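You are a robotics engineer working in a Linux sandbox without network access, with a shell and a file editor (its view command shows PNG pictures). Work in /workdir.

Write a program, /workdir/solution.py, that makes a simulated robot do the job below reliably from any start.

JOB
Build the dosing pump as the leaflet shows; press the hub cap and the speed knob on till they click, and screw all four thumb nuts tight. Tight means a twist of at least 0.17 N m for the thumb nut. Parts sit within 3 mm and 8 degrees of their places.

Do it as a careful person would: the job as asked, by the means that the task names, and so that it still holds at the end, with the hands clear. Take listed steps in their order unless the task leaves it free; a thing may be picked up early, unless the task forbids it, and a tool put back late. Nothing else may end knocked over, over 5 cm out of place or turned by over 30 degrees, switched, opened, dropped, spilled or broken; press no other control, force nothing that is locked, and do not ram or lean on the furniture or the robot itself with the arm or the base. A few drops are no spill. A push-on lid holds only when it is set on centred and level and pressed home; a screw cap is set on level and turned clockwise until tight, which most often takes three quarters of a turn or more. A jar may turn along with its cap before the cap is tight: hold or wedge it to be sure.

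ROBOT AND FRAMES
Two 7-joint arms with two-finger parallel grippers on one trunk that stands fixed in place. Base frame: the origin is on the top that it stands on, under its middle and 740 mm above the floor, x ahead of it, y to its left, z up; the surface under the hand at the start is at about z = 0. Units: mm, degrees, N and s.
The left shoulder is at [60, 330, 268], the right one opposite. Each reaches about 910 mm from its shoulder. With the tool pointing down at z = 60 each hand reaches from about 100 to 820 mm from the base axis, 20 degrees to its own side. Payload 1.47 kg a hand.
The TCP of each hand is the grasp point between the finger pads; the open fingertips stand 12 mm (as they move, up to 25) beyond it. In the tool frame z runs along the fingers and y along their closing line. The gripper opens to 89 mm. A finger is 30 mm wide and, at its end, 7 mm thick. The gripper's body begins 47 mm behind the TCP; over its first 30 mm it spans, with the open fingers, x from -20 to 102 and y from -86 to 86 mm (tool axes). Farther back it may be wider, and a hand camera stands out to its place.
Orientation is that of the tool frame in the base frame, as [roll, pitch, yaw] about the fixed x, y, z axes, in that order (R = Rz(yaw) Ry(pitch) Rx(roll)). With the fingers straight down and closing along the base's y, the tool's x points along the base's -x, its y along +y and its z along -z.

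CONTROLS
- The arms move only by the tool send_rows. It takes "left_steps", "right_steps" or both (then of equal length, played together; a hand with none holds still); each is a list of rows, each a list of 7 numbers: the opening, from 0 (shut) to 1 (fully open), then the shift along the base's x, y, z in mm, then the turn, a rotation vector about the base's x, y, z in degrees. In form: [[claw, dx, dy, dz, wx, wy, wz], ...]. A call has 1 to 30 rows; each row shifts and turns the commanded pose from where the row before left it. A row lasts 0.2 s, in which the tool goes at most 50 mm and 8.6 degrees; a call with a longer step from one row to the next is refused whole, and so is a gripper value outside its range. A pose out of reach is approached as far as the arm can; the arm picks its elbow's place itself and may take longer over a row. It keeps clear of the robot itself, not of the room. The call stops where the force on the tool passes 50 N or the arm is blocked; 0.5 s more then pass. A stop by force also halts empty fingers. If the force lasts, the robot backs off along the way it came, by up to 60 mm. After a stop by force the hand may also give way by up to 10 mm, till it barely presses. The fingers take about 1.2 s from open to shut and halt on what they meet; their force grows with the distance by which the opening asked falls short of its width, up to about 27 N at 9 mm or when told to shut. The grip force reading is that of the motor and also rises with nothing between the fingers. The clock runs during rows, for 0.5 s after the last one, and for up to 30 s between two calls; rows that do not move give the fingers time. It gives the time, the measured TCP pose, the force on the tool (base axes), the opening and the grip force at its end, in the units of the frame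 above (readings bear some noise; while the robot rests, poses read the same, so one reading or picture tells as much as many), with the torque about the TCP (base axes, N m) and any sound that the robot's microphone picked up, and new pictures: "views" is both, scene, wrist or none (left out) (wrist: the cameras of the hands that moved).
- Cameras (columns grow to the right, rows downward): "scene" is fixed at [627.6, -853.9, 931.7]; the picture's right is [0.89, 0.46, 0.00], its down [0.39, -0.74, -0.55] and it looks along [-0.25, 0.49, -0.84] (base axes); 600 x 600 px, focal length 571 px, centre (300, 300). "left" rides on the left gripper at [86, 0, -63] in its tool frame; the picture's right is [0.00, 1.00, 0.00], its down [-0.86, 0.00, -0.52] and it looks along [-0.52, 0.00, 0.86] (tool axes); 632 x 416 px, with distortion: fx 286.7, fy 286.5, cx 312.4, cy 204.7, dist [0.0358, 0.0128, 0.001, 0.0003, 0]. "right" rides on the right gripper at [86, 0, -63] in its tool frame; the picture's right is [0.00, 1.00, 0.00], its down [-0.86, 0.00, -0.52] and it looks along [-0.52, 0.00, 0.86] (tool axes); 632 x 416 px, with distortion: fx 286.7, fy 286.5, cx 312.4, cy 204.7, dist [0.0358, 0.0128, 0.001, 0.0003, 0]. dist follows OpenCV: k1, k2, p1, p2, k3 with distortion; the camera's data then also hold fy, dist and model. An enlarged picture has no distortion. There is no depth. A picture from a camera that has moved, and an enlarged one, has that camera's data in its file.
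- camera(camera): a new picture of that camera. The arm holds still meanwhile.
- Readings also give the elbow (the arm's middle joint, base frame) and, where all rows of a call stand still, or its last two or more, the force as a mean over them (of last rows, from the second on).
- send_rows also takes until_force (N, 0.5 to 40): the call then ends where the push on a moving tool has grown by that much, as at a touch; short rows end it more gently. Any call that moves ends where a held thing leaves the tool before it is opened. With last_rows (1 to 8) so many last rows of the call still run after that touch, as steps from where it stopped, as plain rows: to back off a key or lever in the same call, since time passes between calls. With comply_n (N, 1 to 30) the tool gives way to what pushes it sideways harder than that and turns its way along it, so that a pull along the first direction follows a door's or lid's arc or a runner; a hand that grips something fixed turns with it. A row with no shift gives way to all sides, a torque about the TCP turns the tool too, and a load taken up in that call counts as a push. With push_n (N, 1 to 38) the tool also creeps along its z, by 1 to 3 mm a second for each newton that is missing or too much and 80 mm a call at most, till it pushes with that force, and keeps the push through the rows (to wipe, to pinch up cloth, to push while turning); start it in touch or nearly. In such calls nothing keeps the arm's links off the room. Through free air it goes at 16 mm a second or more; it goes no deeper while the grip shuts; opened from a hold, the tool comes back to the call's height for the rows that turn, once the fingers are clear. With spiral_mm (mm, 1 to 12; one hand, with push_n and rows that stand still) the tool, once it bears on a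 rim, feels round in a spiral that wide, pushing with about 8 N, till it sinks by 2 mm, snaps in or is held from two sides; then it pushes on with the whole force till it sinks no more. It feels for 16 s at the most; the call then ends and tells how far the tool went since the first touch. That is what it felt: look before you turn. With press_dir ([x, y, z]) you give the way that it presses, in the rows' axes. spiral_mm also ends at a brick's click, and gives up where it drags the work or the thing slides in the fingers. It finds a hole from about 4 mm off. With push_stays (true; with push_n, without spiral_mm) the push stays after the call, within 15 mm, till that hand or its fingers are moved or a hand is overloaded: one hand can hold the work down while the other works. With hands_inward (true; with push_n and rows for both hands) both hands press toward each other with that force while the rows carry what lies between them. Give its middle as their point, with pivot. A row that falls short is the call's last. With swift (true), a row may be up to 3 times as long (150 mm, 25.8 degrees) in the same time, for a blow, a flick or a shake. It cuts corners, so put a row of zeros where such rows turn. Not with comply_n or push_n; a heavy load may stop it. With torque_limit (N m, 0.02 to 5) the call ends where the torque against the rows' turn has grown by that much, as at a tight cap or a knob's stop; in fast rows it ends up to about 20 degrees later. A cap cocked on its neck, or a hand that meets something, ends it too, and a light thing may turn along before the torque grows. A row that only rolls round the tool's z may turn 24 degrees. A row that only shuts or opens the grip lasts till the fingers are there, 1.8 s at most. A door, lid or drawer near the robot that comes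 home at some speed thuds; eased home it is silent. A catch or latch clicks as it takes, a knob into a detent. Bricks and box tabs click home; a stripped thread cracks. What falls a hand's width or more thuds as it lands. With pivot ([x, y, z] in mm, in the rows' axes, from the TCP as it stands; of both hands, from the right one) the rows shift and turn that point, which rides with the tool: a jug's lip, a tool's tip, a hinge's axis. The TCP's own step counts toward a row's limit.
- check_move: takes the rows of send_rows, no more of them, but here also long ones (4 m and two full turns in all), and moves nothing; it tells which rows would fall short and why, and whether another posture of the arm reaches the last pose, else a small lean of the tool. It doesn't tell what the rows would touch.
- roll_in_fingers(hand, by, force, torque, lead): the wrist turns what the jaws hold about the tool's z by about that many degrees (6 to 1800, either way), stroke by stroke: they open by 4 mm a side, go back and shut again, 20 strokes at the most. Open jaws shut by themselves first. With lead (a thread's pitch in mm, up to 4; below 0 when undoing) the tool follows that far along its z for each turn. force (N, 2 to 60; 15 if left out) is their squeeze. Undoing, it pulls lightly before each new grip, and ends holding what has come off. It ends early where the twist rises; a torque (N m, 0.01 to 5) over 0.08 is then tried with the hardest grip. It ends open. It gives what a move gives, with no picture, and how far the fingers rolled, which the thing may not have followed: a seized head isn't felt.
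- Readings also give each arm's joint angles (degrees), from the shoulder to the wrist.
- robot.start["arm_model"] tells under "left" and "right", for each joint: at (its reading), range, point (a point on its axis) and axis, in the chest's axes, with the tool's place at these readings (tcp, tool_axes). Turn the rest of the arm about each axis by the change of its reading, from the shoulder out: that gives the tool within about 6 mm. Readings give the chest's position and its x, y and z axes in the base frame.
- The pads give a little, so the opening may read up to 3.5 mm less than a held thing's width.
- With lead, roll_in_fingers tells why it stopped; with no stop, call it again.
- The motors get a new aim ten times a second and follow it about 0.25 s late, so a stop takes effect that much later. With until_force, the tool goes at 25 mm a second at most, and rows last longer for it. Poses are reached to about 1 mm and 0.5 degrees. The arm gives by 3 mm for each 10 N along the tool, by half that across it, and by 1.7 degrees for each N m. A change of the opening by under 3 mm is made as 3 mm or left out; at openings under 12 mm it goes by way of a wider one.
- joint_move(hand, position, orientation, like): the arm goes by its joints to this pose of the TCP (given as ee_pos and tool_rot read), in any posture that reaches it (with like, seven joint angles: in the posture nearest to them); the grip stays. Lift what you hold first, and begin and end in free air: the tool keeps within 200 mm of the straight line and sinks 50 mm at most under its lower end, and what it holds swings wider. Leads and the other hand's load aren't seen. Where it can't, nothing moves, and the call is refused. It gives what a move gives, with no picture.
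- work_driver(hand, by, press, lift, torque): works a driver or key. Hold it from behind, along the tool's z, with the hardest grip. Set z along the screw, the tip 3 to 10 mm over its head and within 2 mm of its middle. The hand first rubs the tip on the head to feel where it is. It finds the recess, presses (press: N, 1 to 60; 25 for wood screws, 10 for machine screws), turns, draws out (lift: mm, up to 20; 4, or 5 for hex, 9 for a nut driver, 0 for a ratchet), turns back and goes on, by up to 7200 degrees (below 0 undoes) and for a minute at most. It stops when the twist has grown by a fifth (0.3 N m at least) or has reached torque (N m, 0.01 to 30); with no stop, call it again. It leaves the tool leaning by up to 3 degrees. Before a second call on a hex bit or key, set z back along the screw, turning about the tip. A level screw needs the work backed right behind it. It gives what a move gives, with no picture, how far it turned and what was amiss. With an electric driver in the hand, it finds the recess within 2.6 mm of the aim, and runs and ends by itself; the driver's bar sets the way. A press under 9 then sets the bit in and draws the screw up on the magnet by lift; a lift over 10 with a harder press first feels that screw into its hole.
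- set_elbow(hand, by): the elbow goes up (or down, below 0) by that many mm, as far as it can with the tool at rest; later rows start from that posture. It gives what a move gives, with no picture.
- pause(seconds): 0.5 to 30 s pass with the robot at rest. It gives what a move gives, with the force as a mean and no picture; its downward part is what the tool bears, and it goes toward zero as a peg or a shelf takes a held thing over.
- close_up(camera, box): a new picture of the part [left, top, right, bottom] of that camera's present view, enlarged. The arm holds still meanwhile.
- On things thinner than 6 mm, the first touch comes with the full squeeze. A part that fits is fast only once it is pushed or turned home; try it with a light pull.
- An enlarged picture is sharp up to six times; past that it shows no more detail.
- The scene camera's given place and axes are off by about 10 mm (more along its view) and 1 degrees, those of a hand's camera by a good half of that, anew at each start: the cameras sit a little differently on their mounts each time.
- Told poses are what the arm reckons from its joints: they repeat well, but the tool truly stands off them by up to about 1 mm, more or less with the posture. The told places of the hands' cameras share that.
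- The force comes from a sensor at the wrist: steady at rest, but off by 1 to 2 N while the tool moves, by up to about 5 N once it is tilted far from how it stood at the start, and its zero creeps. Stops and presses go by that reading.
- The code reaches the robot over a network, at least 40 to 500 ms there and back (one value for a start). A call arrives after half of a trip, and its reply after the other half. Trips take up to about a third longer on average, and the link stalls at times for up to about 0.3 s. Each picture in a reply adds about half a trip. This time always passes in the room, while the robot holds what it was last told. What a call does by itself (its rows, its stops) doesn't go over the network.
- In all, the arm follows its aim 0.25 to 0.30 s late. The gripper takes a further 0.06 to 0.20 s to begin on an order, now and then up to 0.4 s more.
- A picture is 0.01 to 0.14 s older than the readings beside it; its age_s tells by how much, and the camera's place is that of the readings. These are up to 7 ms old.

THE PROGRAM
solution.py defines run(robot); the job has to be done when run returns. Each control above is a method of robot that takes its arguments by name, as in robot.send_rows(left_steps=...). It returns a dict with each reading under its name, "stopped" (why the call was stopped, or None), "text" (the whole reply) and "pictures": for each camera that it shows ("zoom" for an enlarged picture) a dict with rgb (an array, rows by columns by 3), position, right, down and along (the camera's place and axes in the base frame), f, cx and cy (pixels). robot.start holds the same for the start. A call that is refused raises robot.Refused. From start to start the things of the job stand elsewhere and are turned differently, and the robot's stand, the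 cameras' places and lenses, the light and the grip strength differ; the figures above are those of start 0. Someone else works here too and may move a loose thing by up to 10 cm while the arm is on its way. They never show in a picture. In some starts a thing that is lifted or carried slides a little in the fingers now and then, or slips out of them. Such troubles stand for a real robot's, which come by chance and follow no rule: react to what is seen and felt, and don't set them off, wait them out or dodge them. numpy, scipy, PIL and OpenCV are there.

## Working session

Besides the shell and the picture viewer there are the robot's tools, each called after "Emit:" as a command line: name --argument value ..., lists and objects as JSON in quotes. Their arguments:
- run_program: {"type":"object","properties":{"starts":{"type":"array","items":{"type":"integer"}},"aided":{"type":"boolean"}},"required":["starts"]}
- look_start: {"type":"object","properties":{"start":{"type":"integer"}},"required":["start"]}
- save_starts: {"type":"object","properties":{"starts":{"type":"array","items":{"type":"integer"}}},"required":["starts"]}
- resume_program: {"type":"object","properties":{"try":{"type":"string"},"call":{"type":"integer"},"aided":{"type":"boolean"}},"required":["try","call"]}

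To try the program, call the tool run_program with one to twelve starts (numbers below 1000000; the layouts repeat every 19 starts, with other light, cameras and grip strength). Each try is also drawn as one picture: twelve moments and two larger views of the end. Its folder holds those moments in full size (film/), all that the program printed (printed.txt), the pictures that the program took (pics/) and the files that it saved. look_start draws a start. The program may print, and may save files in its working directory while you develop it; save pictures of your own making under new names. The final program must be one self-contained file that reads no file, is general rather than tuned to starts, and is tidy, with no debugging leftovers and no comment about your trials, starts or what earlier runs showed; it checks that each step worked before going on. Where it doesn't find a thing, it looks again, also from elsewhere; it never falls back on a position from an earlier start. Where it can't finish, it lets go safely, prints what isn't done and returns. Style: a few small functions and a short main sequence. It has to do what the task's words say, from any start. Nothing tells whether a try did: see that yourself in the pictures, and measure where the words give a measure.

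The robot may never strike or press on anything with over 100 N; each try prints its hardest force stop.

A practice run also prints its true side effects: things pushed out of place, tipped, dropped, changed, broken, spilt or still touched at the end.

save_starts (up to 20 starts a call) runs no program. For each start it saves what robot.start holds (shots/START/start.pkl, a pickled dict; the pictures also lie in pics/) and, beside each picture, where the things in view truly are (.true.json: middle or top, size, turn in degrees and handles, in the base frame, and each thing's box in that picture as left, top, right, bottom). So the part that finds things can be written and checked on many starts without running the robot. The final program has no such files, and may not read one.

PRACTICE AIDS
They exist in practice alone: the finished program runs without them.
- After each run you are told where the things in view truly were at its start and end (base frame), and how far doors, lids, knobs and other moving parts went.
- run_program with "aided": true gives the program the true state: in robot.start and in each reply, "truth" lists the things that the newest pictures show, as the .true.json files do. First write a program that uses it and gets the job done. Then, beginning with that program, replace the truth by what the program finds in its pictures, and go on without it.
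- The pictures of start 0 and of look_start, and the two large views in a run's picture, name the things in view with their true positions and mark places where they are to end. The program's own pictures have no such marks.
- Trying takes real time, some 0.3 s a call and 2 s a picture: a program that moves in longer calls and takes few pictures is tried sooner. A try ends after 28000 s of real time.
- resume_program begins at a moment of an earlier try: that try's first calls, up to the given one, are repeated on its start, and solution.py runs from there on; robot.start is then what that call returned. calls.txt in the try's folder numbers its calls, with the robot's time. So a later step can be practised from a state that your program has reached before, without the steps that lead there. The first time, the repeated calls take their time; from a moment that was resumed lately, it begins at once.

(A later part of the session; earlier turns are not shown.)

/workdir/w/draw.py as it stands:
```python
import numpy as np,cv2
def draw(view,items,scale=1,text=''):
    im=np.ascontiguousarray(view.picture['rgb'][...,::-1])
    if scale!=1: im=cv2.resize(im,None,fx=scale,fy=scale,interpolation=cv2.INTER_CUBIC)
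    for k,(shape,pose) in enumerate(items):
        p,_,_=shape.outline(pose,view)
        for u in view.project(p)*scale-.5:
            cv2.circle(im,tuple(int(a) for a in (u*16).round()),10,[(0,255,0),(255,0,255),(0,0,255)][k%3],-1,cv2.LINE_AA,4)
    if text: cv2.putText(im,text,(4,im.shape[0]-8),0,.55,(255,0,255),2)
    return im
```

```bash
cd /workdir; cat src/f_kinds.py src/g_bench.py src/h_find.py
```

```text
# ---------------------------------------------------------------- the kinds of parts and how they are gripped

ROUND, THIRDS = range(0, 360, 15), range(0, 360, 120)


@dataclass
class Grip:
    pose: np.ndarray  # of the tool, in the part's frame
    width: float
    cost: float = 0
    tipping: float = 0  # how far the hand tilts on before it sets the part down again
    hold: np.ndarray = None  # the part's pose in the tool's frame, if the fingers turn it as they close


def grips(width, tips, yaws=(0,), offsets=((0, 0),), cost=0):
    """Grips from above with the fingertips at these heights; those listed first are preferred."""
    return [Grip(at(yaw=yaw) @ tool_pose((x, y, tip + finger_reach(width)), 0), width, cost + .4 * i + .3 * j)
            for i, tip in enumerate(tips) for j, (x, y) in enumerate(offsets) for yaw in yaws]


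@dataclass(eq=False)
class Kind:
    name: str
    shape: Shape
    grips: list
    turns: tuple = ROUND  # the turns about its axis that leave it looking the same
    paint: tuple = ()  # its range of hues; None for black
    count: int = 1
    two_way: bool = False  # either end may be up
    face: float = 0  # on a large part, the height of the face by which it is found
    stand: float = 0  # the height of its foot where it is laid out
    tray_places: tuple = ()

    @property
    def round(self):
        return self.turns in (ROUND, THIRDS)

    def attitudes(self):
        """The ways in which it can rest on a table."""
        period = 360 // len(self.turns)
        yaws = [0] if self.turns is ROUND else range(0, period, 6)
        tips = [0] if self.two_way or self.face else [0, 180]
        poses = [at(yaw=yaw) @ frame(turn=tip * X) for tip in tips for yaw in yaws]
        if np.ptp(self.shape.corners[:, 2]) > 10 and not self.face:
            sides = [90 * X] if self.turns is ROUND else [-90 * X, 90 * Y, -90 * Y]
            poses += [at(yaw=yaw) @ frame(turn=side) for side in sides for yaw in range(0, 180 if self.two_way else 360, 10)]
        return poses


@dataclass(eq=False)
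class Thing:
    shape: Shape
    pose: np.ndarray
    kind: Kind = None

    @property
    def middle(self):
        return apply(self.pose, self.shape.middle)


BESIDE = ((0, 0), (5, 0), (-5, 0))
DISC_YAWS = range(0, 120, 15)
FITTING_GRIPS = [Grip(tool_pose((0, -10, tip + finger_reach(17.6)), yaw), 17.6, cost)
                 for tip, cost in ((9, 0), (15, .5)) for yaw in (90, 270)]
WALL_GRIPS = [Grip(at(yaw=yaw) @ tool_pose((0, 40, 44 + finger_reach(20)), turn), 20)
              for yaw in (0, 90, 270) for turn in (0, 180)]
YELLOW = (30, 75)

THRUST_WASHER = Kind('thrust washer', WASHER, grips(30, (-.8, .5)), two_way=True, stand=20, tray_places=[(70, 55)])
DRIVE_DISC = Kind('drive disc', DRIVE, grips(58, (0, 1.5), DISC_YAWS), THIRDS, None, stand=20, tray_places=[(-75, 55)])
ROLLER_PIN = Kind('roller pin', PIN, grips(8, (20,), offsets=BESIDE), count=3, two_way=True, stand=4, tray_places=TRAY_HOLES)
YELLOW_ROLLER = Kind('roller', ROLLER, grips(18, (6, 13.5), offsets=BESIDE), paint=YELLOW, count=3, two_way=True)
KEEPER_DISC = Kind('keeper disc', KEEPER, grips(58, (1.2,), DISC_YAWS), THIRDS, (8, 34), stand=20, tray_places=[(0, 55)])
HUB_CAP = Kind('hub cap', CAP, grips(22, (4,), offsets=BESIDE), paint=(85, 170))
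TRACK_HOUSING = Kind('track housing', HOUSING, WALL_GRIPS, (0,), face=56)
INLET = Kind('inlet fitting', FITTING, FITTING_GRIPS, (0,), (185, 235))
OUTLET = Kind('outlet fitting', FITTING, FITTING_GRIPS, (0,), (-20, 12))
PUMP_COVER = Kind('cover', COVER, grips(22, (7,), range(0, 90, 15)), (0, 90, 180, 270), face=5, stand=20)
THUMB_NUT = Kind('thumb nut', NUT, grips(25, (5,), offsets=BESIDE), paint=YELLOW, count=4)
SPEED_KNOB = Kind('speed knob', KNOB, grips(28, (4, 9), offsets=BESIDE), paint=None)
KINDS = [TRACK_HOUSING, PUMP_COVER, KEEPER_DISC, DRIVE_DISC, THRUST_WASHER, ROLLER_PIN,
         HUB_CAP, THUMB_NUT, YELLOW_ROLLER, INLET, OUTLET, SPEED_KNOB]


# ---------------------------------------------------------------- the bench: what stands where, and moving among it

class Bench:
    """The things on the table as far as they are known, and the hand that works among them."""

    def __init__(self, robot):
        self.hand = Hand(robot)
        self.room = [Thing(TRUNK, at()), Thing(ARM_FOOT, frame(BASE)), Thing(WALL, TABLE)]
        self.boards, self.loose = [], []
        self.pump = {}  # the motor, under None, and the part of each finished step
        self.held, self.hold = None, None  # the thing in the fingers and its pose in the tool's frame
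        self.rest = None  # the attitude in which the held thing can be set down
        self.last_seen = None  # where the thing last handled should be
        self.misses = []  # poses of the tool at which a grip came to nothing
        self.views, self.balance, self.level = [], np.ones(3), 0

    def lacks(self, kind):
        return sum(thing.kind is kind for thing in self.loose + list(self.pump.values())) < kind.count

    def seat(self, step):
        return self.pump[step.on].pose @ step.seat

    def shift_pump(self, pose):
        change = pose @ inv(self.pump[None].pose)
        for thing in self.pump.values():
            thing.pose = change @ thing.pose

    def screens(self, *without):
        things = self.room + self.boards + self.loose + list(self.pump.values())
        return [(thing.shape, thing.pose) for thing in things if thing not in without]

    def obstacles(self, *without):
        return np.vstack([apply(pose, skin) for shape, pose in self.screens(*without) for skin in shape.skins])

    def ground(self, point):
        """The level of the table, a board or the pump under a point."""
        points = self.obstacles(*self.room, *self.loose)
        return points[norm((points - point)[:, :2], axis=1) < 7, 2].max(initial=self.level)

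    def look(self, shape, pose, margin, *without):
        """An enlarged view of a shape that is expected at this pose."""
        screens = self.screens(*without)
        if self.held and self.held not in without:
            screens.append((self.held.shape, self.hand.pose @ self.hold))
        return self.hand.look(apply(pose, shape.middle), shape.radius + margin, screens)

    def sight(self, pose, point, *without):
        """How much of the space round a point the camera would see from this pose of the tool."""
        return self.hand.foresee(pose, self.screens(*without)).shows(point + circle(9)).mean()

    def route(self, goal, *onward):
        """The lowest free path to the goal, if the arm can follow it and go on to further poses; or None."""
        start, points, boxes = self.hand.aim, self.obstacles(), hand_boxes(self.hand.width)
        if self.held:
            corners = apply(self.hold, self.held.shape.corners)
            boxes.append((corners[:, 0].min(), corners[:, 0].max(), 0, abs(corners[:, 1]).max(), -220, corners[:, 2].max()))
        least = min(12, *(clearance(points, pose, boxes, 15) - 1 for pose in (start, goal)))
        low, high = sorted((start[2, 3], goal[2, 3]))
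        heights = np.arange(max(low if self.held else high, 70 + max(part[-1] for part in boxes)), max(high, 380) + 1, 35)
        paths = (swing(start, goal, height, ramp) for height in heights for ramp in ((.25, .5) if height < high else (.25, 0)))
        free = (path for path in paths if all(clearance(points, pose, boxes, 15) > least for pose in path))
        return next((path for path in itertools.islice(free, 3) if self.hand.reaches(path, onward)), None)

    def go(self, path):
        """Follows a route; tells whether the arm ends in a sound posture."""
        if not path:
            raise OutOfReach('there is no free way')
        return self.hand.glide(path, 25 if self.held else 48)

    def travel(self, goals):
        """Goes to the first of the goals to which there is a way. The tool tips steeply only from a plain posture."""
        path = next(filter(None, map(self.route, goals)), None)
        if path and steep(path[-1]) and not steep(self.hand.aim):
            self.travel([at_rest(path[-1])])
        elif self.go(path):
            return
        self.hand.unwind()
        if not self.go(self.route(path[-1])):
            raise Trouble('the arm has got into an awkward posture')

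    def face(self, point, distance, roll=180, tilt=0):
        """Brings the camera to bear on a point, with a roll and a tilt as near to these as give a free view."""
        outward, points, boxes = heading(point - BASE), self.obstacles(), hand_boxes(self.hand.width)
        options = []
        for r, t, extra in itertools.product(range(30, 331, 30), (-20, 0, 20, 40), (0, 60, 120)):
            pose = backed(tool_pose(point, outward + r, t), distance + extra)
            options.append((abs(r - roll) / 60 + abs(t - tilt) / 20 + extra / 40 + strain(pose), pose))
        free = (option for option in cheapest(options) if clearance(points, option[1], boxes, 20) > 15)
        judged = [(cost - 5 * self.sight(pose, point), pose) for cost, pose in itertools.islice(free, 40)]
        self.travel(pose for _, pose in cheapest(judged)[:12])


# ---------------------------------------------------------------- taking stock

OVERVIEW = [(-22, 640, 380, 180, 25), (-5, 640, 380, 180, 25), (-20, 430, 430, 180, 25), (10, 400, 430, 180, 20),
            (45, 380, 400, 180, 20), (70, 400, 380, 180, 20), (80, 250, 380, 165, 10)]
SLIDE, TUMBLE = [2, 2, 0, 0, 0, 3], [2, 2, 2, 8, 8, 8]  # leeways of things that rest on a known level, or lean


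def overview(bench, veer=0):
    """Pictures of the whole table; the camera's places are given by their bearing, radius and height."""
    hand, bench.views = bench.hand, []
    for bearing, radius, z, roll, tilt in OVERVIEW:
        pose = tool_pose(BASE + polar(radius, bearing, z), bearing + roll + veer, tilt)
        with suppress(OutOfReach):
            bench.travel([pose @ frame(-hand.camera[:3, 3])])
            bench.views.append(hand.look())


def white_balance(views):
    grid = level_grid(OVERVIEW_MIDDLE, OVERVIEW_HALF, 20)
    grey = np.median(np.vstack([view.sample(grid, 2)[on_table(grid) & view.inside(grid)] for view in views]), axis=0)
    return grey.mean() / grey


def calibrate(bench):
    """Finds how the camera sits on the hand, and where the motor stands, from several sides of the motor."""
    motor, views = bench.pump[None], []
    for roll, tilt in ((90, 0), (120, 40), (180, -20), (240, 20), (300, 0)):
        bench.face(apply(motor.pose, LANDMARKS.middle), 170, roll, tilt)
        views.append(bench.look(LANDMARKS, motor.pose, 25, motor))
    marks = LANDMARKS.points[::len(LANDMARKS.points) // 30]
    ways = (motor.pose, motor.pose @ at(2 * MOTOR.middle[0], yaw=180))
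    for reach, heights in ((25, range(-20, 21, 4)), (8, (-3, 0, 3)), (3, (0,))):
        guesses = [raised(way, height) for way in ways for height in heights]
        fits = [locate(LANDMARKS, guesses, view, reach, [2, 2, 3, .7, .7, 1]) for view in views]
        seen = [unit(apply(inv(view.pose) @ fit.pose, marks)) for view, fit in zip(views, fits)]

        def misfit(guess):
            mount, points = frame(guess[:3], guess[3:6]), apply(at(*guess[6:]), marks)
            errors = [(unit(apply(inv(told_pose(view.picture) @ mount), points)) - rays) * 250 * fit.share
                      for view, rays, fit in zip(views, seen, fits)]
            return np.r_[np.ravel(errors), guess[:6] * (.1, .1, .1, 1, 1, 1), guess[8] * .3]

        best = max(fits, key=lambda fit: fit.share).pose
        guess = least_squares(misfit, [0] * 6 + [*best[:3, 3], heading(best[:, 0])], loss='soft_l1', f_scale=.3).x
        mount, ways = frame(guess[:3], guess[3:6]), [at(*guess[6:])]
        views = [view.remounted(mount) for view in views]
    if np.median([fit.share for fit in fits]) < .55:
        raise Trouble('the motor was not recognised')
    bench.hand.mount, motor.pose, bench.level = mount, ways[0], guess[8]
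    bench.views = [view.remounted(mount) for view in bench.views]


def survey(bench, veer):
    """Finds the leaflet, the motor and the two boards on which parts are laid out."""
    bench.room, bench.boards, bench.loose, bench.pump = bench.room[:3], [], [], {}
    overview(bench, veer)
    bench.balance = white_balance(bench.views)
    bench.room.append(Thing(LEAFLET, find_leaflet(bench.views)))
    bench.pump[None] = Thing(MOTOR, find_large(MOTOR, DECK, 0, bench.views, bench.screens()))
    calibrate(bench)
    bench.room[-1].pose = find_leaflet(bench.views)
    find(bench, TRACK_HOUSING)
    for board in (TRAY, MAT):
        bench.boards.append(Thing(board, find_large(board, BOARD, bench.level, bench.views, bench.screens(), 180)))
    tray = bench.boards[0]
    if tray.pose[:, 1] @ TABLE[:, 1] < 0:
        tray.pose = tray.pose @ at(yaw=180)
    bench.room.append(Thing(STANDS, tray.pose))


def spots(bench, kind):
    """Places where the latest wide pictures suggest that a thing of this kind has its foot."""
    views, level, known = bench.views, bench.level, bench.screens(*bench.boards)
    if kind.face:
        for foot in (kind.stand, 0, BOARD):
            yield find_large(kind.shape, kind.face, level + foot, views, known, 360 // len(kind.turns))[:3, 3]
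        return
    motor, places = bench.pump[None], [apply(bench.boards[0].pose, (x, y, kind.stand)) for x, y in kind.tray_places]
    yield from (place for place in places if any(view.inside(place) for view in views))
    for foot, known in ((level, known), (level + DECK, [*bench.screens(motor), (LANDMARKS, motor.pose)])):
        found = painted_spots(views, known, foot + 12, kind.paint, bench.balance) if kind.paint != () else []
        for spot in found + outlined_spots(views, known, foot + 10):
            if abs(bench.ground(spot) - foot) < 20:
                yield np.append(spot[:2], bench.ground(spot))


def has_paint(bench, view, kind, pose):
    """Whether the view shows the kind's colour where it would be at this pose."""
    if kind.face or kind.paint is None:
        return True
    body = view.uncovered([(kind.shape, pose)], 0) < view.uncovered([], 0)
    colours = (view.picture['rgb'][body] * bench.balance)[None]
    return painted(colours, kind.paint).mean() > .4 if kind.paint else painted(colours, (-181, 181)).mean() < .3


def recognise(bench, view, kind, spot):
    """The best fit of this kind near the spot, in any way in which it can rest or lean there."""
    shape, tilt = kind.shape, 10 if kind.face else 22
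    levels = {round(bench.ground(spot + polar(.8 * shape.radius, angle)), 1) for angle in range(0, 360, 90)}
    if kind.stand and max(levels) > bench.level + 1:
        levels.add(bench.level + kind.stand)
    feet = [np.append(spot[:2], level) for level in levels]
    resting = [[shape.rested(attitude, foot) for attitude in kind.attitudes()] for foot in feet]
    best = max((locate(shape, guesses, view, 22, SLIDE) for guesses in resting), key=lambda fit: fit.merit)
    for foot, guesses in zip(feet, resting):
        if best.spread < .6:
            leaning = [shape.rested(nudged(pose, turn=polar(tilt, angle)), foot)
                       for pose in search(shape, guesses, view, 22)[:14] for angle in range(0, 360, 45)]
            other = locate(shape, leaning, view, 22, TUMBLE, 16)
            best = other if other.merit > 1.05 * best.merit else best
    if kind is TRACK_HOUSING:  # only the slots tell its sides apart
        sides = [refine(shape, best.pose @ at(yaw=yaw), [view], SLIDE) for yaw in range(0, 360, 90)]
        best = max(sides, key=lambda fit: fit.share * fit.length)
    return best


def note(bench, kind, pose):
    """Adds a loose thing to those that are known."""
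    if kind.two_way and lean(pose) > 90:
        pose = pose @ frame(2 * kind.shape.middle * Z, 180 * X)
    bench.loose.append(Thing(kind.shape, pose, kind))
    return bench.loose[-1]


def examine(bench, kind, spot):
    """Looks closely at a spot, in doubt from two sides; notes and gives a thing of this kind or of a like one."""
    middle, radius = spot + kind.shape.middle[2] * Z, kind.shape.radius
    rivals, views, guesses = [other for other in KINDS if other is kind or kind.paint and other.paint == kind.paint], [], []
    for roll, tilt in ((180, 0), (110, 20)):
        bench.face(middle, 100 + radius, roll, tilt)
        views.append(bench.hand.look(middle, radius + 22, bench.screens(*bench.boards)))
        guesses += [(recognise(bench, views[-1], rival, spot).pose, rival) for rival in rivals]
        fits = [(refine(rival.shape, pose, views, SLIDE if abs(pose[2, :3]).max() > .99999 else TUMBLE), rival)
                for pose, rival in guesses]
        fit, kind = max(fits, key=lambda pair: pair[0].merit)
        if fit.spread < .38 and not kind.paint or not has_paint(bench, views[0], kind, fit.pose):
            return None
        plain = any(view.shows(apply(fit.pose, np.vstack(kind.shape.skins))).mean() > .4 for view in views)
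        if plain and fit.spread > .6:
            break
    return note(bench, kind, fit.pose) if plain and fit.spread > .44 else None


def leads(bench, kind, near):
    """Spots worth a close look: around a place if one is given, then on the whole table from new sides."""
    if near is not None:
        yield np.append(near[:2], bench.ground(near))
        bench.views = []
        for roll in (150, 210):
            with suppress(OutOfReach):
                bench.face(np.append(near[:2], bench.ground(near)), 240, roll, 20)
                bench.views.append(bench.hand.look())
    for veer in (15, -15, None):
        if bench.views:
            yield from spots(bench, kind)
        if veer:
            overview(bench, veer)


def find(bench, kind, near=None):
    """Finds one more loose thing of a kind."""
    for spot in leads(bench, kind, near):
        if all(norm((thing.middle - spot)[:2]) > 20 for thing in bench.loose):
            with suppress(OutOfReach):
                thing = examine(bench, kind, spot)
                if thing and thing.kind is kind:
                    return
    raise Lost(f'the {kind.name} was not found')


def find_parts(bench):
    """Notes where all loose parts lie; one that doesn't show is looked for again when its turn comes."""
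    for kind in KINDS:
        with suppress(Lost):
            while bench.lacks(kind):
                find(bench, kind)


def take_stock(bench):
    bench.hand.lift(max(380 - bench.hand.pose[2, 3], 0))
    for veer in (0, 15, -15):
        try:
            survey(bench, veer)
            return find_parts(bench)
        except Trouble as trouble:
            print(f'Looking again, since {trouble}.')
            bench.hand.unwind()
    raise Trouble('the table could not be made out')
```

```bash
cd /workdir; cat src/i_handle.py src/j_build.py
```

```text
# ---------------------------------------------------------------- picking up and putting down

APPROACH = 60
STATIONS = [apply(TABLE, (along, back, 0)) for along in range(600, 841, 40) for back in range(-160, 161, 40)]


def trouble_of(obstacles, pose, width, least=.5):
    """How awkward and how tight a pose of the hand is."""
    gap = clearance(obstacles, pose, hand_boxes(width))
    return strain(pose) + (6 / (gap + 1 - least) if gap > least else np.inf)


def first_in_reach(bench, plans):
    """Of (cost, tool poses, plan) entries, the cheapest plan to whose poses there is a way, or None."""
    known, doubts = {}, lambda pose: sum(norm(move_between(pose, miss)) < 20 for miss in bench.misses)
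    for _, poses, plan in cheapest((cost + 4 * doubts(poses[0]), poses, plan) for cost, poses, plan in plans):
        for pose in poses:
            key = pose.tobytes()
            if key not in known and len(known) < 60:
                known[key] = bench.route(backed(pose, APPROACH), pose)
            if not known.get(key):
                break
        else:
            return plan
    return None


def direct_plan(bench, thing, seat):
    """How to take a fairly upright thing straight to its seat: a grip, and its turns at both ends. Or None."""
    obstacles, plans = bench.obstacles(thing), []
    for grip in thing.kind.grips if lean(thing.pose) < 25 else ():
        ends = []
        for place, least in ((thing.pose, .5), (raised(seat, 1.5), -1)):
            poses = [(place @ at(yaw=turn) @ grip.pose, turn) for turn in thing.kind.turns]
            ends.append(cheapest((trouble_of(obstacles, pose, grip.width, least), pose, turn) for pose, turn in poses)[:6])
        for (pick_cost, pick, spin), (put_cost, put, turn) in itertools.product(*ends):
            plans.append((grip.cost + pick_cost + put_cost, (pick, put), (grip, spin, turn)))
    return first_in_reach(bench, plans)


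def closing_yaws(thing):
    """The yaws of the tool at which the fingers meet two opposite sides of a thing, or nearly; with their costs."""
    if thing.kind.round and abs(thing.pose[2, 2]) > .95:
        return [(yaw, 0) for yaw in ROUND]
    along = thing.pose[:, 2] if thing.kind.round else min(thing.pose[:3, :3].T, key=lambda axis: abs(axis[2]))
    return [(heading(along) + yaw + skew, abs(skew) / 2) for yaw in range(0, 360, 90) for skew in (0, -20, 20)]


def squared(thing, yaw):
    """The pose of a thing once the closing fingers have turned it flat against their pads."""
    closing = thing.pose[:3, :3].T @ polar(1, yaw + 90)
    sides = [X, Y, Z] if not thing.kind.round else [unit(closing * (1, 1, 0)), Z]
    side = max(sides, key=lambda axis: abs(axis @ closing))
    turn = np.degrees(np.arcsin(np.cross(side * np.sign(side @ closing), closing)))
    return thing.pose @ frame(thing.shape.middle, turn) @ frame(-thing.shape.middle)


def loose_grips(thing, yaw, tilt, tipping):
    """Firm grips at this yaw and tilt whose fingertips stay off the table, also once the hand has tipped further."""
    gripped = squared(thing, yaw)
    corners = apply(at(yaw=-yaw) @ thing.pose, thing.shape.corners)
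    points = apply(at(yaw=-yaw) @ gripped, thing.shape.points)
    middle, width, reach = ball(corners)[0], np.ptp(corners[:, 1]), finger_reach(np.ptp(points[:, 1]))
    contacts = [points[abs(points[:, 1] - side) < .7] for side in (points[:, 1].min(), points[:, 1].max())]
    for sideways in range(-14, 15, 2) if width < 70 else ():
        tips, room = tool_pose(middle, 0, tilt) @ at(x=sideways), []
        for turned, margin in ((frame(), min(1.5, np.ptp(corners[:, 2]) / 8)), (frame(turn=tipping * Y), 0)):
            lowest = apply(turned @ tips, [(-15, 0, 0), (15, 0, 0)])[:, 2].min()
            room.append((lowest - apply(turned, corners)[:, 2].min() - margin) / -(turned @ tips)[2, 2])
        under = [apply(inv(tips), side) for side in contacts]
        for depth in min(*room, 8) - np.arange(0, 7, 2):
            bites = [np.sort(np.minimum(15 - abs(side[:, 0]), depth - side[:, 2])) for side in under]
            bite = min(side[int(.85 * len(side))] for side in bites)
            if bite > min(2, width / 10):
                pose = at(yaw=yaw) @ tips @ at(z=depth - reach)
                cost = 30 / (bite + 1.5) + abs(sideways) * .05 + abs(tilt) * .01
                yield Grip(inv(thing.pose) @ pose, width, cost, tipping, inv(pose) @ gripped)


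def tippings(thing, yaw):
    """The tilts about the fingers' closing line that may bring a thing toward upright, with their costs."""
    across, aside, up = at(yaw=-yaw)[:3, :3] @ thing.pose[:3, 2]
    needed = -np.degrees(np.arctan2(across, up))
    if lean(thing.pose) < 8:
        return [(0, 0)]
    if lean(thing.pose) > 150:
        return [(0, 12), (-90, 0), (90, 3)]
    return [(0, 12)] + [(np.clip(needed, -90, 90), 0 if needed > 0 else 3)] * int(abs(aside) < .3)


def righting_plan(bench, thing):
    """A grip in which a thing can be moved to a free place and, if it can be, tipped toward upright. Or None."""
    obstacles, best = bench.obstacles(thing), {}
    obstacles = obstacles[norm((obstacles - thing.middle)[:, :2], axis=1) < 400]
    for yaw, skew_cost in closing_yaws(thing):
        for (tipping, tipping_cost), tilt in itertools.product(tippings(thing, yaw), (-33, -22, -12, 0, 12, 25, 38, 57, 68)):
            for grip in loose_grips(thing, yaw, tilt, tipping) if -34 < tilt + tipping < 69 else ():
                pick, cost = thing.pose @ grip.pose, skew_cost + tipping_cost + grip.cost
                sort = yaw, tilt, min(from_foot(pick), CLOSE) // 3
                least = best.get(sort, [40])[0]
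                if cost + strain(pick) < least and (cost := cost + trouble_of(obstacles, pick, grip.width)) < least:
                    best[sort] = cost, [pick], grip
    return first_in_reach(bench, best.values())


def close_in(bench, thing, grip):
    """Brings the open fingers before a loose thing and looks at it once more; gives its pose."""
    ready = backed(thing.pose @ grip.pose, APPROACH)
    hidden = bench.sight(ready, thing.middle, thing) < .6
    bench.hand.grip(grip.width + 2 * GAP)
    if hidden:
        bench.face(thing.middle, 100 + thing.shape.radius)
    else:
        bench.travel([ready])
    fit = locate(thing.shape, [thing.pose], bench.look(thing.shape, thing.pose, 10, thing), 6, SLIDE)
    if hidden:
        bench.travel([ready])
    bench.loose.remove(thing)
    bench.last_seen = thing.middle
    if fit.spread < .38:
        raise Trouble(f'the {thing.kind.name} is not where it was')
    return fit.pose


def take(bench, thing, grip):
    """Grips a loose thing and lifts it."""
    hand = bench.hand
    bench.misses.append(thing.pose @ grip.pose)
    goal = close_in(bench, thing, grip) @ grip.pose
    hand.follow([backed(goal, 30)])
    if hand.feel(goal, 5, 6) > 2.5:
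        raise Trouble(f'something is in the way of the {thing.kind.name}')
    hand.grip(0)
    if not .65 * grip.width < hand.width < grip.width + 3:
        raise Trouble(f'the {thing.kind.name} was not gripped')
    bench.misses.pop()
    hold = inv(grip.pose) if grip.hold is None else grip.hold
    bench.held, bench.hold = thing, frame((inv(hand.pose) @ goal)[:3, 3] * (1, 0, 1)) @ hold
    bench.rest = at() if grip.hold is None else hand.pose @ frame(turn=grip.tipping * Y) @ hold
    hand.lift(APPROACH)


def see_hold(bench):
    """Measures how the held thing sits in the fingers, where it may have slid or swung; tells if it was seen."""
    hand, thing = bench.hand, bench.held
    view = bench.look(thing.shape, hand.pose @ bench.hold, 12, thing)
    leeway = np.diag([1.5, .7, .7, 1, 2, 2]) @ np.kron(np.eye(2), hand.pose[:3, :3].T)
    fit = refine(thing.shape, hand.pose @ bench.hold, [view], leeway)
    if fit.share < .6:
        pads = at(z=finger_reach(hand.width) - 6)
        spins = (0,) if thing.kind.turns is ROUND else (-8, 0, 8)
        slips = itertools.product(range(-6, 7, 3), range(-3, 10, 3), range(-16, 17, 8), spins)
        guesses = [hand.pose @ pads @ frame((x, 0, z), (0, swung, spun)) @ inv(pads) @ bench.hold for x, z, swung, spun in slips]
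        slipped = max((refine(thing.shape, guess, [view], leeway) for guess in guesses), key=lambda fit: fit.merit)
        fit = slipped if slipped.share > fit.share + .08 else fit
    if fit.share > .4:
        bench.hold = inv(hand.pose) @ fit.pose
    return fit.share > .4


def let_go(bench):
    """Opens the fingers a little and lifts them clear."""
    hand = bench.hand
    bench.last_seen = apply(hand.pose @ bench.hold, bench.held.shape.middle)
    bench.held = None
    hand.grip(hand.width + 2 * GAP)
    hand.lift(APPROACH)


def put_down(bench):
    """Sets the held thing on a free part of the table."""
    hand, shape, obstacles, plans = bench.hand, bench.held.shape, bench.obstacles(), []
    rooms = [(min(norm((obstacles - place)[:, :2], axis=1).min() - shape.radius, 75), place) for place in STATIONS]
    for room, place in sorted(rooms, key=lambda entry: -entry[0])[:16]:
        for roll in range(105, 256, 15):
            yaw = heading(place - BASE) + roll + 90 - heading((bench.rest @ inv(bench.hold))[:, 1])
            rest = shape.rested(at(yaw=yaw) @ bench.rest, place + bench.level * Z)
            pose = rest @ inv(bench.hold)
            cost = trouble_of(obstacles, raised(pose, 3), hand.width) + abs(norm(place - BASE) - 480) / 60 - room / 10
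            plans.append((cost, [pose], (pose, rest)))
    pose, rest = first_in_reach(bench, plans) or (None, None)
    if pose is None:
        raise OutOfReach('there is no free place')
    bench.travel([raised(pose, APPROACH), backed(pose, APPROACH)])
    see_hold(bench)
    if clearance(obstacles, raised(rest @ inv(bench.hold), 3), hand_boxes(hand.width)) > 0:
        pose = rest @ inv(bench.hold)
    pose = raised(pose, bench.level - shape.foot(pose @ bench.hold))
    hand.follow([raised(pose, 14)], 25)
    hand.sink(pose[2, 3] - 3, 1.5, 3)
    let_go(bench)


def rearrange(bench, things):
    """Moves one of these tipped or hemmed-in things to a free place, or else a neighbour that is in the way."""
    gaps = {other: min(norm(other.middle - thing.middle) for thing in things) - other.shape.radius for other in bench.loose}
    for thing in sorted((other for other in bench.loose if gaps[other] < 70), key=lambda other: (other not in things, gaps[other])):
        grip = righting_plan(bench, thing)
        if grip:
            take(bench, thing, grip)
            put_down(bench)
            return find(bench, thing.kind, bench.last_seen)
    raise OutOfReach(f'the {things[0].kind.name} cannot be gripped where it lies')


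def fetch(bench, kind, seat):
    """Gets a part into the fingers in a grip that suits its seat; gives its turn on the seat."""
    for _ in range(6):
        while bench.lacks(kind):
            find(bench, kind, bench.last_seen)
        bench.hand.grip(kind.grips[0].width + 2 * GAP)
        things = [thing for thing in bench.loose if thing.kind is kind]
        for thing in things:
            plan = direct_plan(bench, thing, seat)
            if plan:
                grip, spin, turn = plan
                thing.pose = thing.pose @ at(yaw=spin)
                take(bench, thing, grip)
                return turn
        rearrange(bench, things)
    raise Trouble(f'the {kind.name} could not be stood upright')


def free_hand(bench):
    """Lifts the fingers clear, and sets down what they still hold."""
    hand = bench.hand
    hand.stay(2)
    if bench.held and hand.width < 3:
        bench.held, bench.last_seen = None, hand.pose[:3, 3]
    if not bench.held and hand.claw == 0:
        hand.grip(hand.width + 2 * GAP)
    with suppress(Trouble):
        hand.lift(np.clip(230 - hand.pose[2, 3], 0, APPROACH + 25))
    with suppress(OutOfReach):
        if bench.held:
            put_down(bench)
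    hand.unwind()
    if bench.held:
        put_down(bench)


# ---------------------------------------------------------------- building the pump

@dataclass(eq=False)
class Step:
    kind: Kind
    guide: Shape  # what the part goes onto or into
    seat: np.ndarray  # where the part ends
    entry: float  # how far above its seat it meets the guide
    on: 'Step' = None  # the step whose part carries the guide and the seat; None for the motor
    fasten: object = None
    proud: float = 0  # how far above its seat it rests until it is fastened


def follow_pump(bench, shape, thing):
    """Measures from above where a piece of the pump stands. If the pump has been moved, finds it anew."""
    motor, leeway = bench.pump[None], [2, 2, .7, 0, 0, 1]
    marks = refine(LANDMARKS, motor.pose, [bench.look(LANDMARKS, motor.pose, 10, motor)], leeway)
    if marks.spread > .5:
        bench.shift_pump(marks.pose)
    piece = refine(shape, thing.pose, [bench.look(shape, thing.pose, 8, thing)], [1, 1, .2, 0, 0, 1])
    if max(marks.spread, piece.spread) > .4:
        return piece.pose
    bench.face(motor.middle, 260)
    fit = locate(MOTOR, [motor.pose @ at(yaw=yaw) for yaw in range(-30, 31, 2)], bench.hand.look(), 110, leeway)
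    if fit.spread > .3 and norm(move_between(motor.pose, fit.pose)) > 5:
        bench.shift_pump(fit.pose)
    raise Trouble('the pump is not where it was')


def aim(bench, step, turn):
    """Holds the part over its seat and measures both; gives the tool's pose for the seated part."""
    seat = bench.seat(step) @ at(yaw=turn)
    bench.travel([raised(seat, max(step.entry + 45, STUD_TOP + 10 - seat[2, 3])) @ inv(bench.hold)])
    base = follow_pump(bench, step.guide, bench.pump[step.on])
    seen = see_hold(bench)
    goal = base @ step.seat @ at(yaw=turn) @ inv(bench.hold)
    if not seen or clearance(bench.obstacles(), raised(goal, 2.5), hand_boxes(bench.hand.width)) < -2:
        raise Trouble(f'the {step.kind.name} has shifted in the fingers')
    return goal


def insert(bench, step, turn):
    """Lowers the held part along its guide, feeling for the way in if it lands on a chamfer or a rim."""
    hand = bench.hand
    for attempt in range(3):
        goal = aim(bench, step, turn)
        entry, bottom = goal[2, 3] + step.entry, goal[2, 3] + step.proud
        hand.follow([raised(goal, step.entry + 4)], 15)
        if hand.sink(entry - 4, 1, 6) < 1.5:
            hand.sink(bottom - 3, 2, 6)
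        if not hand.ease_in(bottom + 2, 5) and attempt and hand.pose[2, 3] > entry - 1:
            hand.stay(3, push_n=8, spiral_mm=2.5)
        if hand.pose[2, 3] < entry - 1 and hand.ease_in(bottom + 2, 8):
            return
        hand.lift(entry + 20 - hand.pose[2, 3])
    raise Trouble(f'the {step.kind.name} does not go in')


def check_seat(bench, step, seat):
    """Looks whether the part sits at this pose, from other sides if need be, and notes it; tells whether it does."""
    shape, bench.views = step.kind.shape, []
    for roll in (120, 240, None):
        bench.views.append(bench.look(shape, seat, 14, bench.pump.get(step)))
        fit = refine(shape, seat, bench.views[-1:], [.7, .7, 1.5, 1, 1, 2], 2.5)
        if fit.share > .45 and norm((fit.pose - seat)[:3, 3]) < 2.8 and norm(turn_between(seat, fit.pose)) < 7:
            bench.pump[step] = Thing(shape, fit.pose, step.kind)
            return True
        if roll:
            with suppress(OutOfReach):
                bench.face(apply(seat, shape.middle), 60 + shape.radius, roll)
    return False


def note_if_stuck(bench, step, seat):
    """Notes a part as loose if the latest pictures show it caught or cocked over its seat."""
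    shape, leans = step.kind.shape, [0 * Z] + [polar(tilt, angle) for tilt in (8, 18) for angle in range(0, 360, 45)]
    guesses = [nudged(seat, height * Z, turn) for height in np.arange(0, step.entry + 5, 4) for turn in leans]
    poses = search(shape, guesses, bench.views[-1], 10)[:20]
    fit = max((refine(shape, pose, bench.views, TUMBLE) for pose in poses), key=lambda fit: fit.merit)
    if fit.spread > .44:
        note(bench, step.kind, fit.pose)


def fell_into_place(bench, step):
    """Looks for a part that left the fingers over its seat; tells whether it sits there."""
    seat = raised(bench.seat(step), step.proud)
    if not bench.lacks(step.kind) or bench.last_seen is None or norm((bench.last_seen - seat[:3, 3])[:2]) > 50:
        return False
    bench.face(apply(seat, step.kind.shape.middle), 60 + step.kind.shape.radius)
    if check_seat(bench, step, seat):
        return True
    note_if_stuck(bench, step, seat)
    return False


def place(bench, step):
    if not fell_into_place(bench, step):
        insert(bench, step, fetch(bench, step.kind, raised(bench.seat(step), step.proud)))
        let_go(bench)
        if not check_seat(bench, step, raised(bench.seat(step), step.proud)):
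            raise Trouble(f'the {step.kind.name} is not in its place')


def hover(bench, thing, height, width):
    """Brings the fingers over a mounted part; gives the pose with their tips this high above its foot."""
    obstacles = bench.obstacles(thing)
    bench.hand.grip(width and width + 2 * GAP)
    poses = [tool_pose(thing.pose[:3, 3] + (height + finger_reach(width)) * Z, yaw) for yaw in ROUND]
    pose = first_in_reach(bench, [(trouble_of(obstacles, pose, width), [pose], pose) for pose in poses])
    if pose is None:
        raise OutOfReach(f'the {thing.kind.name} is out of reach')
    bench.travel([raised(pose, 30)])
    follow_pump(bench, thing.shape, thing)
    return nudged(pose, (thing.pose - pose)[:3, 3] * (1, 1, 0))


def press(bench, step):
    """Presses a part home with the shut fingertips, harder each time, until it clicks."""
    hand, thing = bench.hand, bench.pump[step]
    top = hover(bench, thing, thing.shape.corners[:, 2].max(), 0)
    hand.follow([raised(top, 4)], 15)
    for force in (14, 21, 28, 35):
        hand.sink(top[2, 3] - 20, 1, force)
        if 'snap' in hand.heard or 'click' in hand.heard:
            hand.lift(APPROACH)
            return
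    raise Trouble(f'the {step.kind.name} does not click')


def screw(bench, step):
    """Runs a thumb nut down its stud until the wrist feels it tight."""
    hand, nut = bench.hand, bench.pump[step]
    pose, left = hover(bench, nut, 6, 25), (nut.pose - bench.seat(step))[2, 3]
    if hand.feel(pose, 5, 6) > 2.5:
        raise Trouble('something is in the way of the thumb nut')
    tight = hand.roll(left / PITCH + 3, TIGHT) or hand.wind(25, pose[2, 3] - left, TIGHT)
    hand.lift(APPROACH)
    seated = check_seat(bench, step, raised(nut.pose, -left))
    hand.unwind()
    if not (tight and seated):
        raise Trouble('the thumb nut does not come tight')


def persist(task, bench, step):
    """Does a task; after a mishap it frees the hand and starts the task over."""
    for attempt in range(6):
        try:
            if attempt:
                free_hand(bench)
            if attempt == 3:
                bench.loose = []
                overview(bench)
                find_parts(bench)
            return task(bench, step)
        except Trouble as trouble:
            if attempt == 5 or isinstance(trouble, Lost):
                raise
            print(f'Trying again, since {trouble}.')


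def leaflet_steps():
    drive = Step(DRIVE_DISC, SHAFT, at(z=DECK + 4), 46)
    pins = [Step(ROLLER_PIN, DRIVE, at(x, y, 3), 6, drive) for x, y in PIN_PLACES]
    housing = Step(TRACK_HOUSING, LANDMARKS, at(z=DECK), 76)
    return [Step(THRUST_WASHER, SHAFT, at(z=DECK), 50), drive, *pins,
            *(Step(YELLOW_ROLLER, PIN, at(z=6), 30, pin) for pin in pins),
            Step(KEEPER_DISC, SHAFT, at(z=95), 17),
            Step(HUB_CAP, SHAFT, at(z=103), 9, fasten=press, proud=1),
            housing,
            Step(INLET, HOUSING, at(-SLOT_X, -57, 26), 30, housing),
            Step(OUTLET, HOUSING, at(SLOT_X, -57, 26), 30, housing),
            Step(PUMP_COVER, LANDMARKS, at(z=118), 20),
            *(Step(THUMB_NUT, Shape([stud(*STUDS[i])]), at(*STUDS[i], 123), 15, fasten=screw, proud=6.3) for i in (0, 2, 1, 3)),
            Step(SPEED_KNOB, DIAL, at(DIAL_X, 0, 63), 13, fasten=press, proud=1)]


STEPS = leaflet_steps()


def mount(bench, step):
    bench.last_seen, bench.hand.heard = None, ''
    persist(place, bench, step)
    if step.fasten:
        persist(step.fasten, bench, step)


def give_up(bench):
    """Empties the hand, at a free place if there is a way to one, or else gently on what is below it."""
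    with suppress(Trouble):
        free_hand(bench)
    bench.hand.unwind()
    if bench.held and on_table(bench.hand.pose[:3, 3]) and not steep(bench.hand.pose):
        with suppress(Trouble):
            bench.hand.sink(bench.level, 4, 4)
            let_go(bench)


def run(robot):
    bench, remaining = Bench(robot), list(STEPS)
    try:
        park_left_arm(robot)
        take_stock(bench)
        while remaining:
            mount(bench, remaining[0])
            remaining.pop(0)
        print('The pump is built.')
    except Trouble as trouble:
        print(f'Stopped, since {trouble}. Not done:', ', '.join(step.kind.name for step in remaining))
        give_up(bench)
    bench.hand.unwind()
```

```bash
cd /workdir; cat w/dev.py; cat w/full.py; cat w/mk.py; ls runs/054_start211 | head -30; cat runs/054_start211/printed.txt | tail -30
```

```text
"""Development wrapper: logs, annotated pictures, checkpoints."""
import sys,os,time,pickle,traceback,importlib
sys.path.insert(0,'/workdir/w')
import numpy as np,cv2
import pump as P
from draw import draw
np.set_printoptions(suppress=True,precision=2,linewidth=220)
NAMES={id(v):k for k,v in vars(P).items() if isinstance(v,(P.Shape,P.Kind))}
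GLOB={k:v for k,v in vars(P).items() if isinstance(v,(P.Shape,P.Kind))}
for i,st in enumerate(getattr(P,'STEPS',[])):
    GLOB[f'step{i}']=st; NAMES[id(st)]=f'step{i}'
    if id(st.guide) not in NAMES: GLOB[f'guide{i}']=st.guide; NAMES[id(st.guide)]=f'guide{i}'
for w in range(0,91): GLOB[f'fingers{w}']=None
class S: mute=False; limit=2500; shorts=0; maxshort=700; calls=0; t0=time.time(); robot=None; n=0; depth=0; truth=None; simt=0; fing={}
def log(*a): print(f'[{S.calls:4d} {S.simt:5.0f}s {time.time()-S.t0:4.0f}r]',*a,file=S.out,flush=True)
def ps(p):
    return f'({p[0,3]:.1f},{p[1,3]:.1f},{p[2,3]:.1f} y{P.heading(p[:,0]):.1f} l{P.lean(p):.1f})'
def ts(p):
    r,h,roll=P.wrist(p); tilt=np.degrees(np.arctan2(p[2,0],-p[2,2]))
    return f'({p[0,3]:.1f},{p[1,3]:.1f},{p[2,3]:.1f} roll{roll:.0f} tilt{tilt:.1f} wr{r:.0f})'
class Spy:
    def __init__(s,r): s._r=r; s.start=r.start; s.Refused=r.Refused
    def __getattr__(s,n):
        f=getattr(s._r,n)
        def g(**k):
            S.calls+=1
            if S.calls>S.limit or S.shorts>S.maxshort: raise KeyboardInterrupt('budget')
            try: r=f(**k)
            except Exception as e: log('REFUSED',n,e); raise
            S.simt=r.get('time',S.simt)
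            pass
            if r.get('truth'): S.truth=r['truth']
            S.joints=r.get('right_joint angles',getattr(S,'joints',0))
            opts={a:b for a,b in k.items() if not a.endswith('_steps')}
            if n=='check_move':
                if 'short' in r['text']: S.shorts+=1; log('  check:',r['text'][r['text'].find('(row'):][:170].replace('\n',' '))
            elif n not in('camera','close_up'):
                known=('time','left_','right_','chest')
                extra=' | '.join(l for l in r['text'].split('\n') if l.strip() and not l.strip().startswith(known) and 'joints allow' not in l).replace('right hand out of reach, approached as far as the arm can','OOR')
                rows=k.get('right_steps',[])
                if opts or r['stopped'] or extra not in getattr(S,'plain',()) or S.verbose:
                    extra=extra.replace('(right hand): the force on the tool changed by as much as was asked; the commanded pose now lies on the row\'s line, as far along as the tool got','TOUCH')
                    log(f'  {n} n={len(rows)}',opts,np.array(r['right_ee_pos']),'w',r['right_width'],'F',np.array(r['right_ft_force']),'T',np.array(r['right_wrist_torque']),*(['J',np.array(r['right_joint angles']).round()] if S.verbose or n!='send_rows' else []),extra[:700])
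                if not opts and not r['stopped'] and not hasattr(S,'plain'): S.plain=(extra,'')
            return r
        return g
def wrap(owner,name,after=None,before=None):
    f=getattr(owner,name,None)
    if f is None: return
    def g(*a,**k):
        if before: before(*a,**k)
        S.depth+=name in('refine','locate')
        try: r=f(*a,**k)
        finally: S.depth-=name in('refine','locate')
        if after: after(r,*a,**k)
        return r
    setattr(owner,name,g)
def save_fit(shape,start,fit,view):
    S.n+=1; nm=NAMES.get(id(shape),'?')
    d=P.apply(fit.pose,shape.middle)-P.apply(start,shape.middle)
    log(f'  fit#{S.n} {nm} {ps(fit.pose)} d={d} t={P.turn_between(start,fit.pose)} share={fit.share:.2f} spread={fit.spread:.2f} len={fit.length:.0f}')
    if S.pics:
        cv2.imwrite(f'fit{S.n:03d}.jpg',draw(view,[(shape,fit.pose)],1,f'{S.n} {nm} {fit.share:.2f}'))
def on_refine(fit,shape,pose,views,*a,**k):
    if S.depth==0 and len(views)<4 and not S.mute: save_fit(shape,pose,fit,views[-1])
    if S.mute and (S.last is None or fit.merit>S.last[2].merit): S.last=(shape,pose,fit,views[-1])
def on_locate(fit,shape,guesses,view,*a,**k):
    if S.depth==0: save_fit(shape,guesses[0],fit,view)
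class Pk(pickle.Pickler):
    def persistent_id(s,o):
        if isinstance(o,Spy): return 'robot'
        if id(o) in NAMES: return NAMES[id(o)]
        if id(o) in S.fing: return S.fing[id(o)]
class Un(pickle.Unpickler):
    def persistent_load(s,i): return S.robot if i=='robot' else P.fingers(int(i[7:])) if i.startswith('fingers') else GLOB[i]
def dump(o,f):
    P.View.__getstate__=lambda v:{**v.__dict__,'blurred':{}}
    Pk(open(f,'wb')).dump(o)
def load(f): return Un(open(f,'rb')).load()
def checkpoint(bench,name):
    views=bench.views
    if name!='stock': bench.views=[]
    dump((bench,S.calls,S.n),f'cp_{name}.pkl'); bench.views=views; log('CHECKPOINT',name,'call',S.calls)
def setup(robot,verbose=False,pics=True,keep=True):
    S.out=open('log.txt','w'); S.real=sys.stdout; sys.stdout=S.out; S.robot=Spy(robot); S.verbose=verbose; S.pics=pics; S.t0=time.time()
    wrap(P,'refine',on_refine); wrap(P,'locate',on_locate)
    wrap(P,'fingers',lambda r,w:S.fing.__setitem__(id(r),f'fingers{w}'))
    def on_look(v,*a,**k):
        if keep: dump((v,a[0].pose,a[0].width),f'view{S.calls:04d}.pkl')
    wrap(P.Hand,'look',on_look)
    wrap(P.Bench,'travel',lambda r,b,g:log('  travel ->',ts(b.hand.pose),np.round(S.joints)))
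    wrap(P,'examine',lambda r,b,k,s:log('examine',k.name,s,'->',r and (r.kind.name,r.middle,ps(r.pose))))
    wrap(P,'calibrate',lambda r,b:log('calibrated',b.hand.mount[:3,3],P.turn_between(np.eye(4),b.hand.mount),'motor',ps(b.pump[None].pose),'centre',P.apply(b.pump[None].pose,(30,0,69))))
    wrap(P,'find_large',lambda r,sh,*a,**k:log('large',NAMES[id(sh)],ps(r)))
    wrap(P,'direct_plan',lambda r,b,t,s:log('direct',t.kind.name,ps(t.pose),r and ('pick',ts(t.pose@P.at(yaw=r[1])@r[0].pose),'turn',r[2])))
    wrap(P,'righting_plan',lambda r,b,t:log('righting',t.kind.name,ps(t.pose),r and ('pick',ts(t.pose@r.pose),'w',round(r.width,1),'tipping',round(r.tipping),'cost',round(r.cost,1))))
    wrap(P,'take',lambda r,b,t,g:log('taken w',b.hand.width,'hold',b.hold[:3,3],'nominal',P.inv(g.pose)[:3,3]))
    wrap(P,'see_hold',lambda r,b:(setattr(S,'mute',False),S.last and save_fit(*S.last)),lambda b:(setattr(S,'mute',True),setattr(S,'last',None)))
    wrap(P,'see_hold',lambda r,b:log('hold',b.hold[:3,3],'axis',b.hold[:3,2]*57.3,'w',b.hand.width))
    wrap(P,'aim',lambda r,b,s,t:(log('aim',ts(r)),setattr(S,'goal',r)))
    wrap(P.Hand,'feel',lambda r,h,g,*a,**k:log('  feel left',round(r,1),'off goal',(h.pose-getattr(S,'goal',g))[:3,3] if P.norm((h.pose-getattr(S,'goal',g))[:2,3])<10 else (h.pose-g)[:3,3],P.turn_between(g,h.pose)))
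    wrap(P,'note',lambda r,b,k,p:log('noted',k.name,ps(r.pose)))
    wrap(P,'find_leaflet',lambda r,*a:log('leaflet',ps(r)))
    return S.robot
def guarded(f):
    try: f()
    except BaseException: traceback.print_exc(file=S.out); log('CRASH'); print('CRASH',traceback.format_exc()[-400:],file=S.real)
    log('END'); sys.stdout=S.real; print(''.join(l for l in open('log.txt') if l.startswith(('Trying','Stopped','The pump','Looking')) or 'leant' in l)[-1200:])
import sys
quick='quick' in sys.argv; measure='measure' in sys.argv
open('/workdir/solution.py','w').write(f'''import sys; sys.path.insert(0,'/workdir/w')
from dev import *
def run(robot):
    robot=setup(robot); S.limit=3500; S.maxshort=1500
    if {quick}:
        for st in P.STEPS:
            if st.fasten is P.screw: st.fasten=None
    m=P.mount; t=P.take_stock
    def mount(b,st):
        i=P.STEPS.index(st); log('=== STEP',i,st.kind.name); m(b,st); checkpoint(b,i+1); S.done=i
    def stock(b): S.b=b; t(b); checkpoint(b,'stock')
    P.mount=mount; P.take_stock=stock; S.done=-1
    def main():
        P.run(robot)
        if {measure} and S.done==18:
            b=S.b; h=b.hand
            for st in P.STEPS[14:18]:
                h.feel(P.hover(b,b.pump[st],6,25),5,6); h.grip(0); out=[]; y0=P.heading(h.pose[:,0])
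                for k in range(14):
                    r=robot.send_rows(right_steps=[[0,0,0,0,0,0,-1.2]]); h.read(r); tq=r['right_wrist_torque'][2]
                    out.append((round(P.wrap(y0-P.heading(h.pose[:,0])),1),tq))
                    if abs(tq-0)>.21: break
                log('TWIST',out); h.aim=h.pose; h.grip(31); h.lift(60)
            h.unwind()
    guarded(main)
''')
import sys
src,first,last=sys.argv[1:4]
open('/workdir/solution.py','w').write(f'''import sys; sys.path.insert(0,'/workdir/w')
from dev import *
def run(robot):
    robot=setup(robot)
    def main():
        b,S.calls,S.n=load('/workdir/runs/{src}/cp_{first if first!="0" else "stock"}.pkl'); b.hand.aim=getattr(b.hand,'aim',b.hand.pose); b.hand.read(robot.start)
        for i,st in list(enumerate(P.STEPS))[{first}:{last}]:
            log('=== STEP',i,st.kind.name); P.mount(b,st); checkpoint(b,i+1)
    guarded(main)
''')
import subprocess; print(subprocess.run(f'grep "CHECKPOINT {first if first!="0" else "stock"} " /workdir/runs/{src}/log.txt',shell=True,capture_output=True,text=True).stdout)
calls.txt
cp_1.pkl
cp_10.pkl
cp_11.pkl
cp_12.pkl
cp_13.pkl
cp_14.pkl
cp_15.pkl
cp_16.pkl
cp_17.pkl
cp_2.pkl
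cp_3.pkl
cp_4.pkl
cp_5.pkl
cp_6.pkl
cp_7.pkl
cp_8.pkl
cp_9.pkl
cp_stock.pkl
film
film.png
fit001.jpg
fit002.jpg
fit003.jpg
fit004.jpg
fit005.jpg
fit006.jpg
fit007.jpg
fit008.jpg
fit009.jpg
CRASH ^^^^^^^^^
  File "/workdir/w/pump.py", line 551, in painted
    hue, saturation, value = cv2.split(cv2.cvtColor(colours.astype(np.float32), cv2.COLOR_RGB2HSV))
                                       ~~~~~~~~~~~~^^^^^^^^^^^^^^^^^^^^^^^^^^^^^^^^^^^^^^^^^^^^^^^
cv2.error: OpenCV(4.12.0) /io/opencv/modules/imgproc/src/color.cpp:199: error: (-215:Assertion failed) !_src.empty() in function 'cvtColor'


Trying again, since the part has slipped out of the fingers.
Trying again, since the thumb nut is not in its place.
Trying again, since the thumb nut is not in its place.
Trying again, since the thumb nut is not in its place.
Trying again, since the thumb nut is not in its place.
Trying again, since the thumb nut is not in its place.
```

```bash
cd /workdir; grep -n "Trying again\|== \|step" runs/054_start211/log.txt | head -60; cat runs/054_start231/printed.txt | tail
```

```text
183:[ 118   245s  762r] === STEP 0 thrust washer
202:[ 140   275s  799r] === STEP 1 drive disc
221:[ 163   313s  835r] === STEP 2 roller pin
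241:[ 188   343s  864r] === STEP 3 roller pin
260:[ 211   369s  898r] === STEP 4 roller pin
280:[ 237   398s  943r] === STEP 5 roller
300:[ 260   431s  989r] === STEP 6 roller
321:[ 285   461s 1027r] === STEP 7 roller
360:[ 329   524s 1108r] === STEP 8 keeper disc
380:[ 352   552s 1140r] === STEP 9 hub cap
426:[ 414   631s 1220r] === STEP 10 track housing
450:[ 450   673s 1269r] === STEP 11 inlet fitting
469:[ 473   716s 1325r] === STEP 12 outlet fitting
517:[ 530   796s 1428r] === STEP 13 cover
536:[ 552   826s 1458r] === STEP 14 thumb nut
555:[ 574   852s 1486r] === STEP 15 thumb nut
575:[ 597   877s 1529r] === STEP 16 thumb nut
582:Trying again, since the part has slipped out of the fingers.
612:[ 640   934s 1607r] === STEP 17 thumb nut
634:Trying again, since the thumb nut is not in its place.
694:Trying again, since the thumb nut is not in its place.
752:Trying again, since the thumb nut is not in its place.
1628:Trying again, since the thumb nut is not in its place.
1687:Trying again, since the thumb nut is not in its place.
2321:    i=P.STEPS.index(st); log('=== STEP',i,st.kind.name); m(b,st); checkpoint(b,i+1); S.done=i
2324:    persist(place, bench, step)
2327:    return task(bench, step)
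2329:    insert(bench, step, fetch(bench, step.kind, raised(bench.seat(step), step.proud)))
Trying again, since the pump is not where it was.
Trying again, since the pump is not where it was.
Trying again, since the pump is not where it was.
Trying again, since the pump is not where it was.
The pump is built.
```

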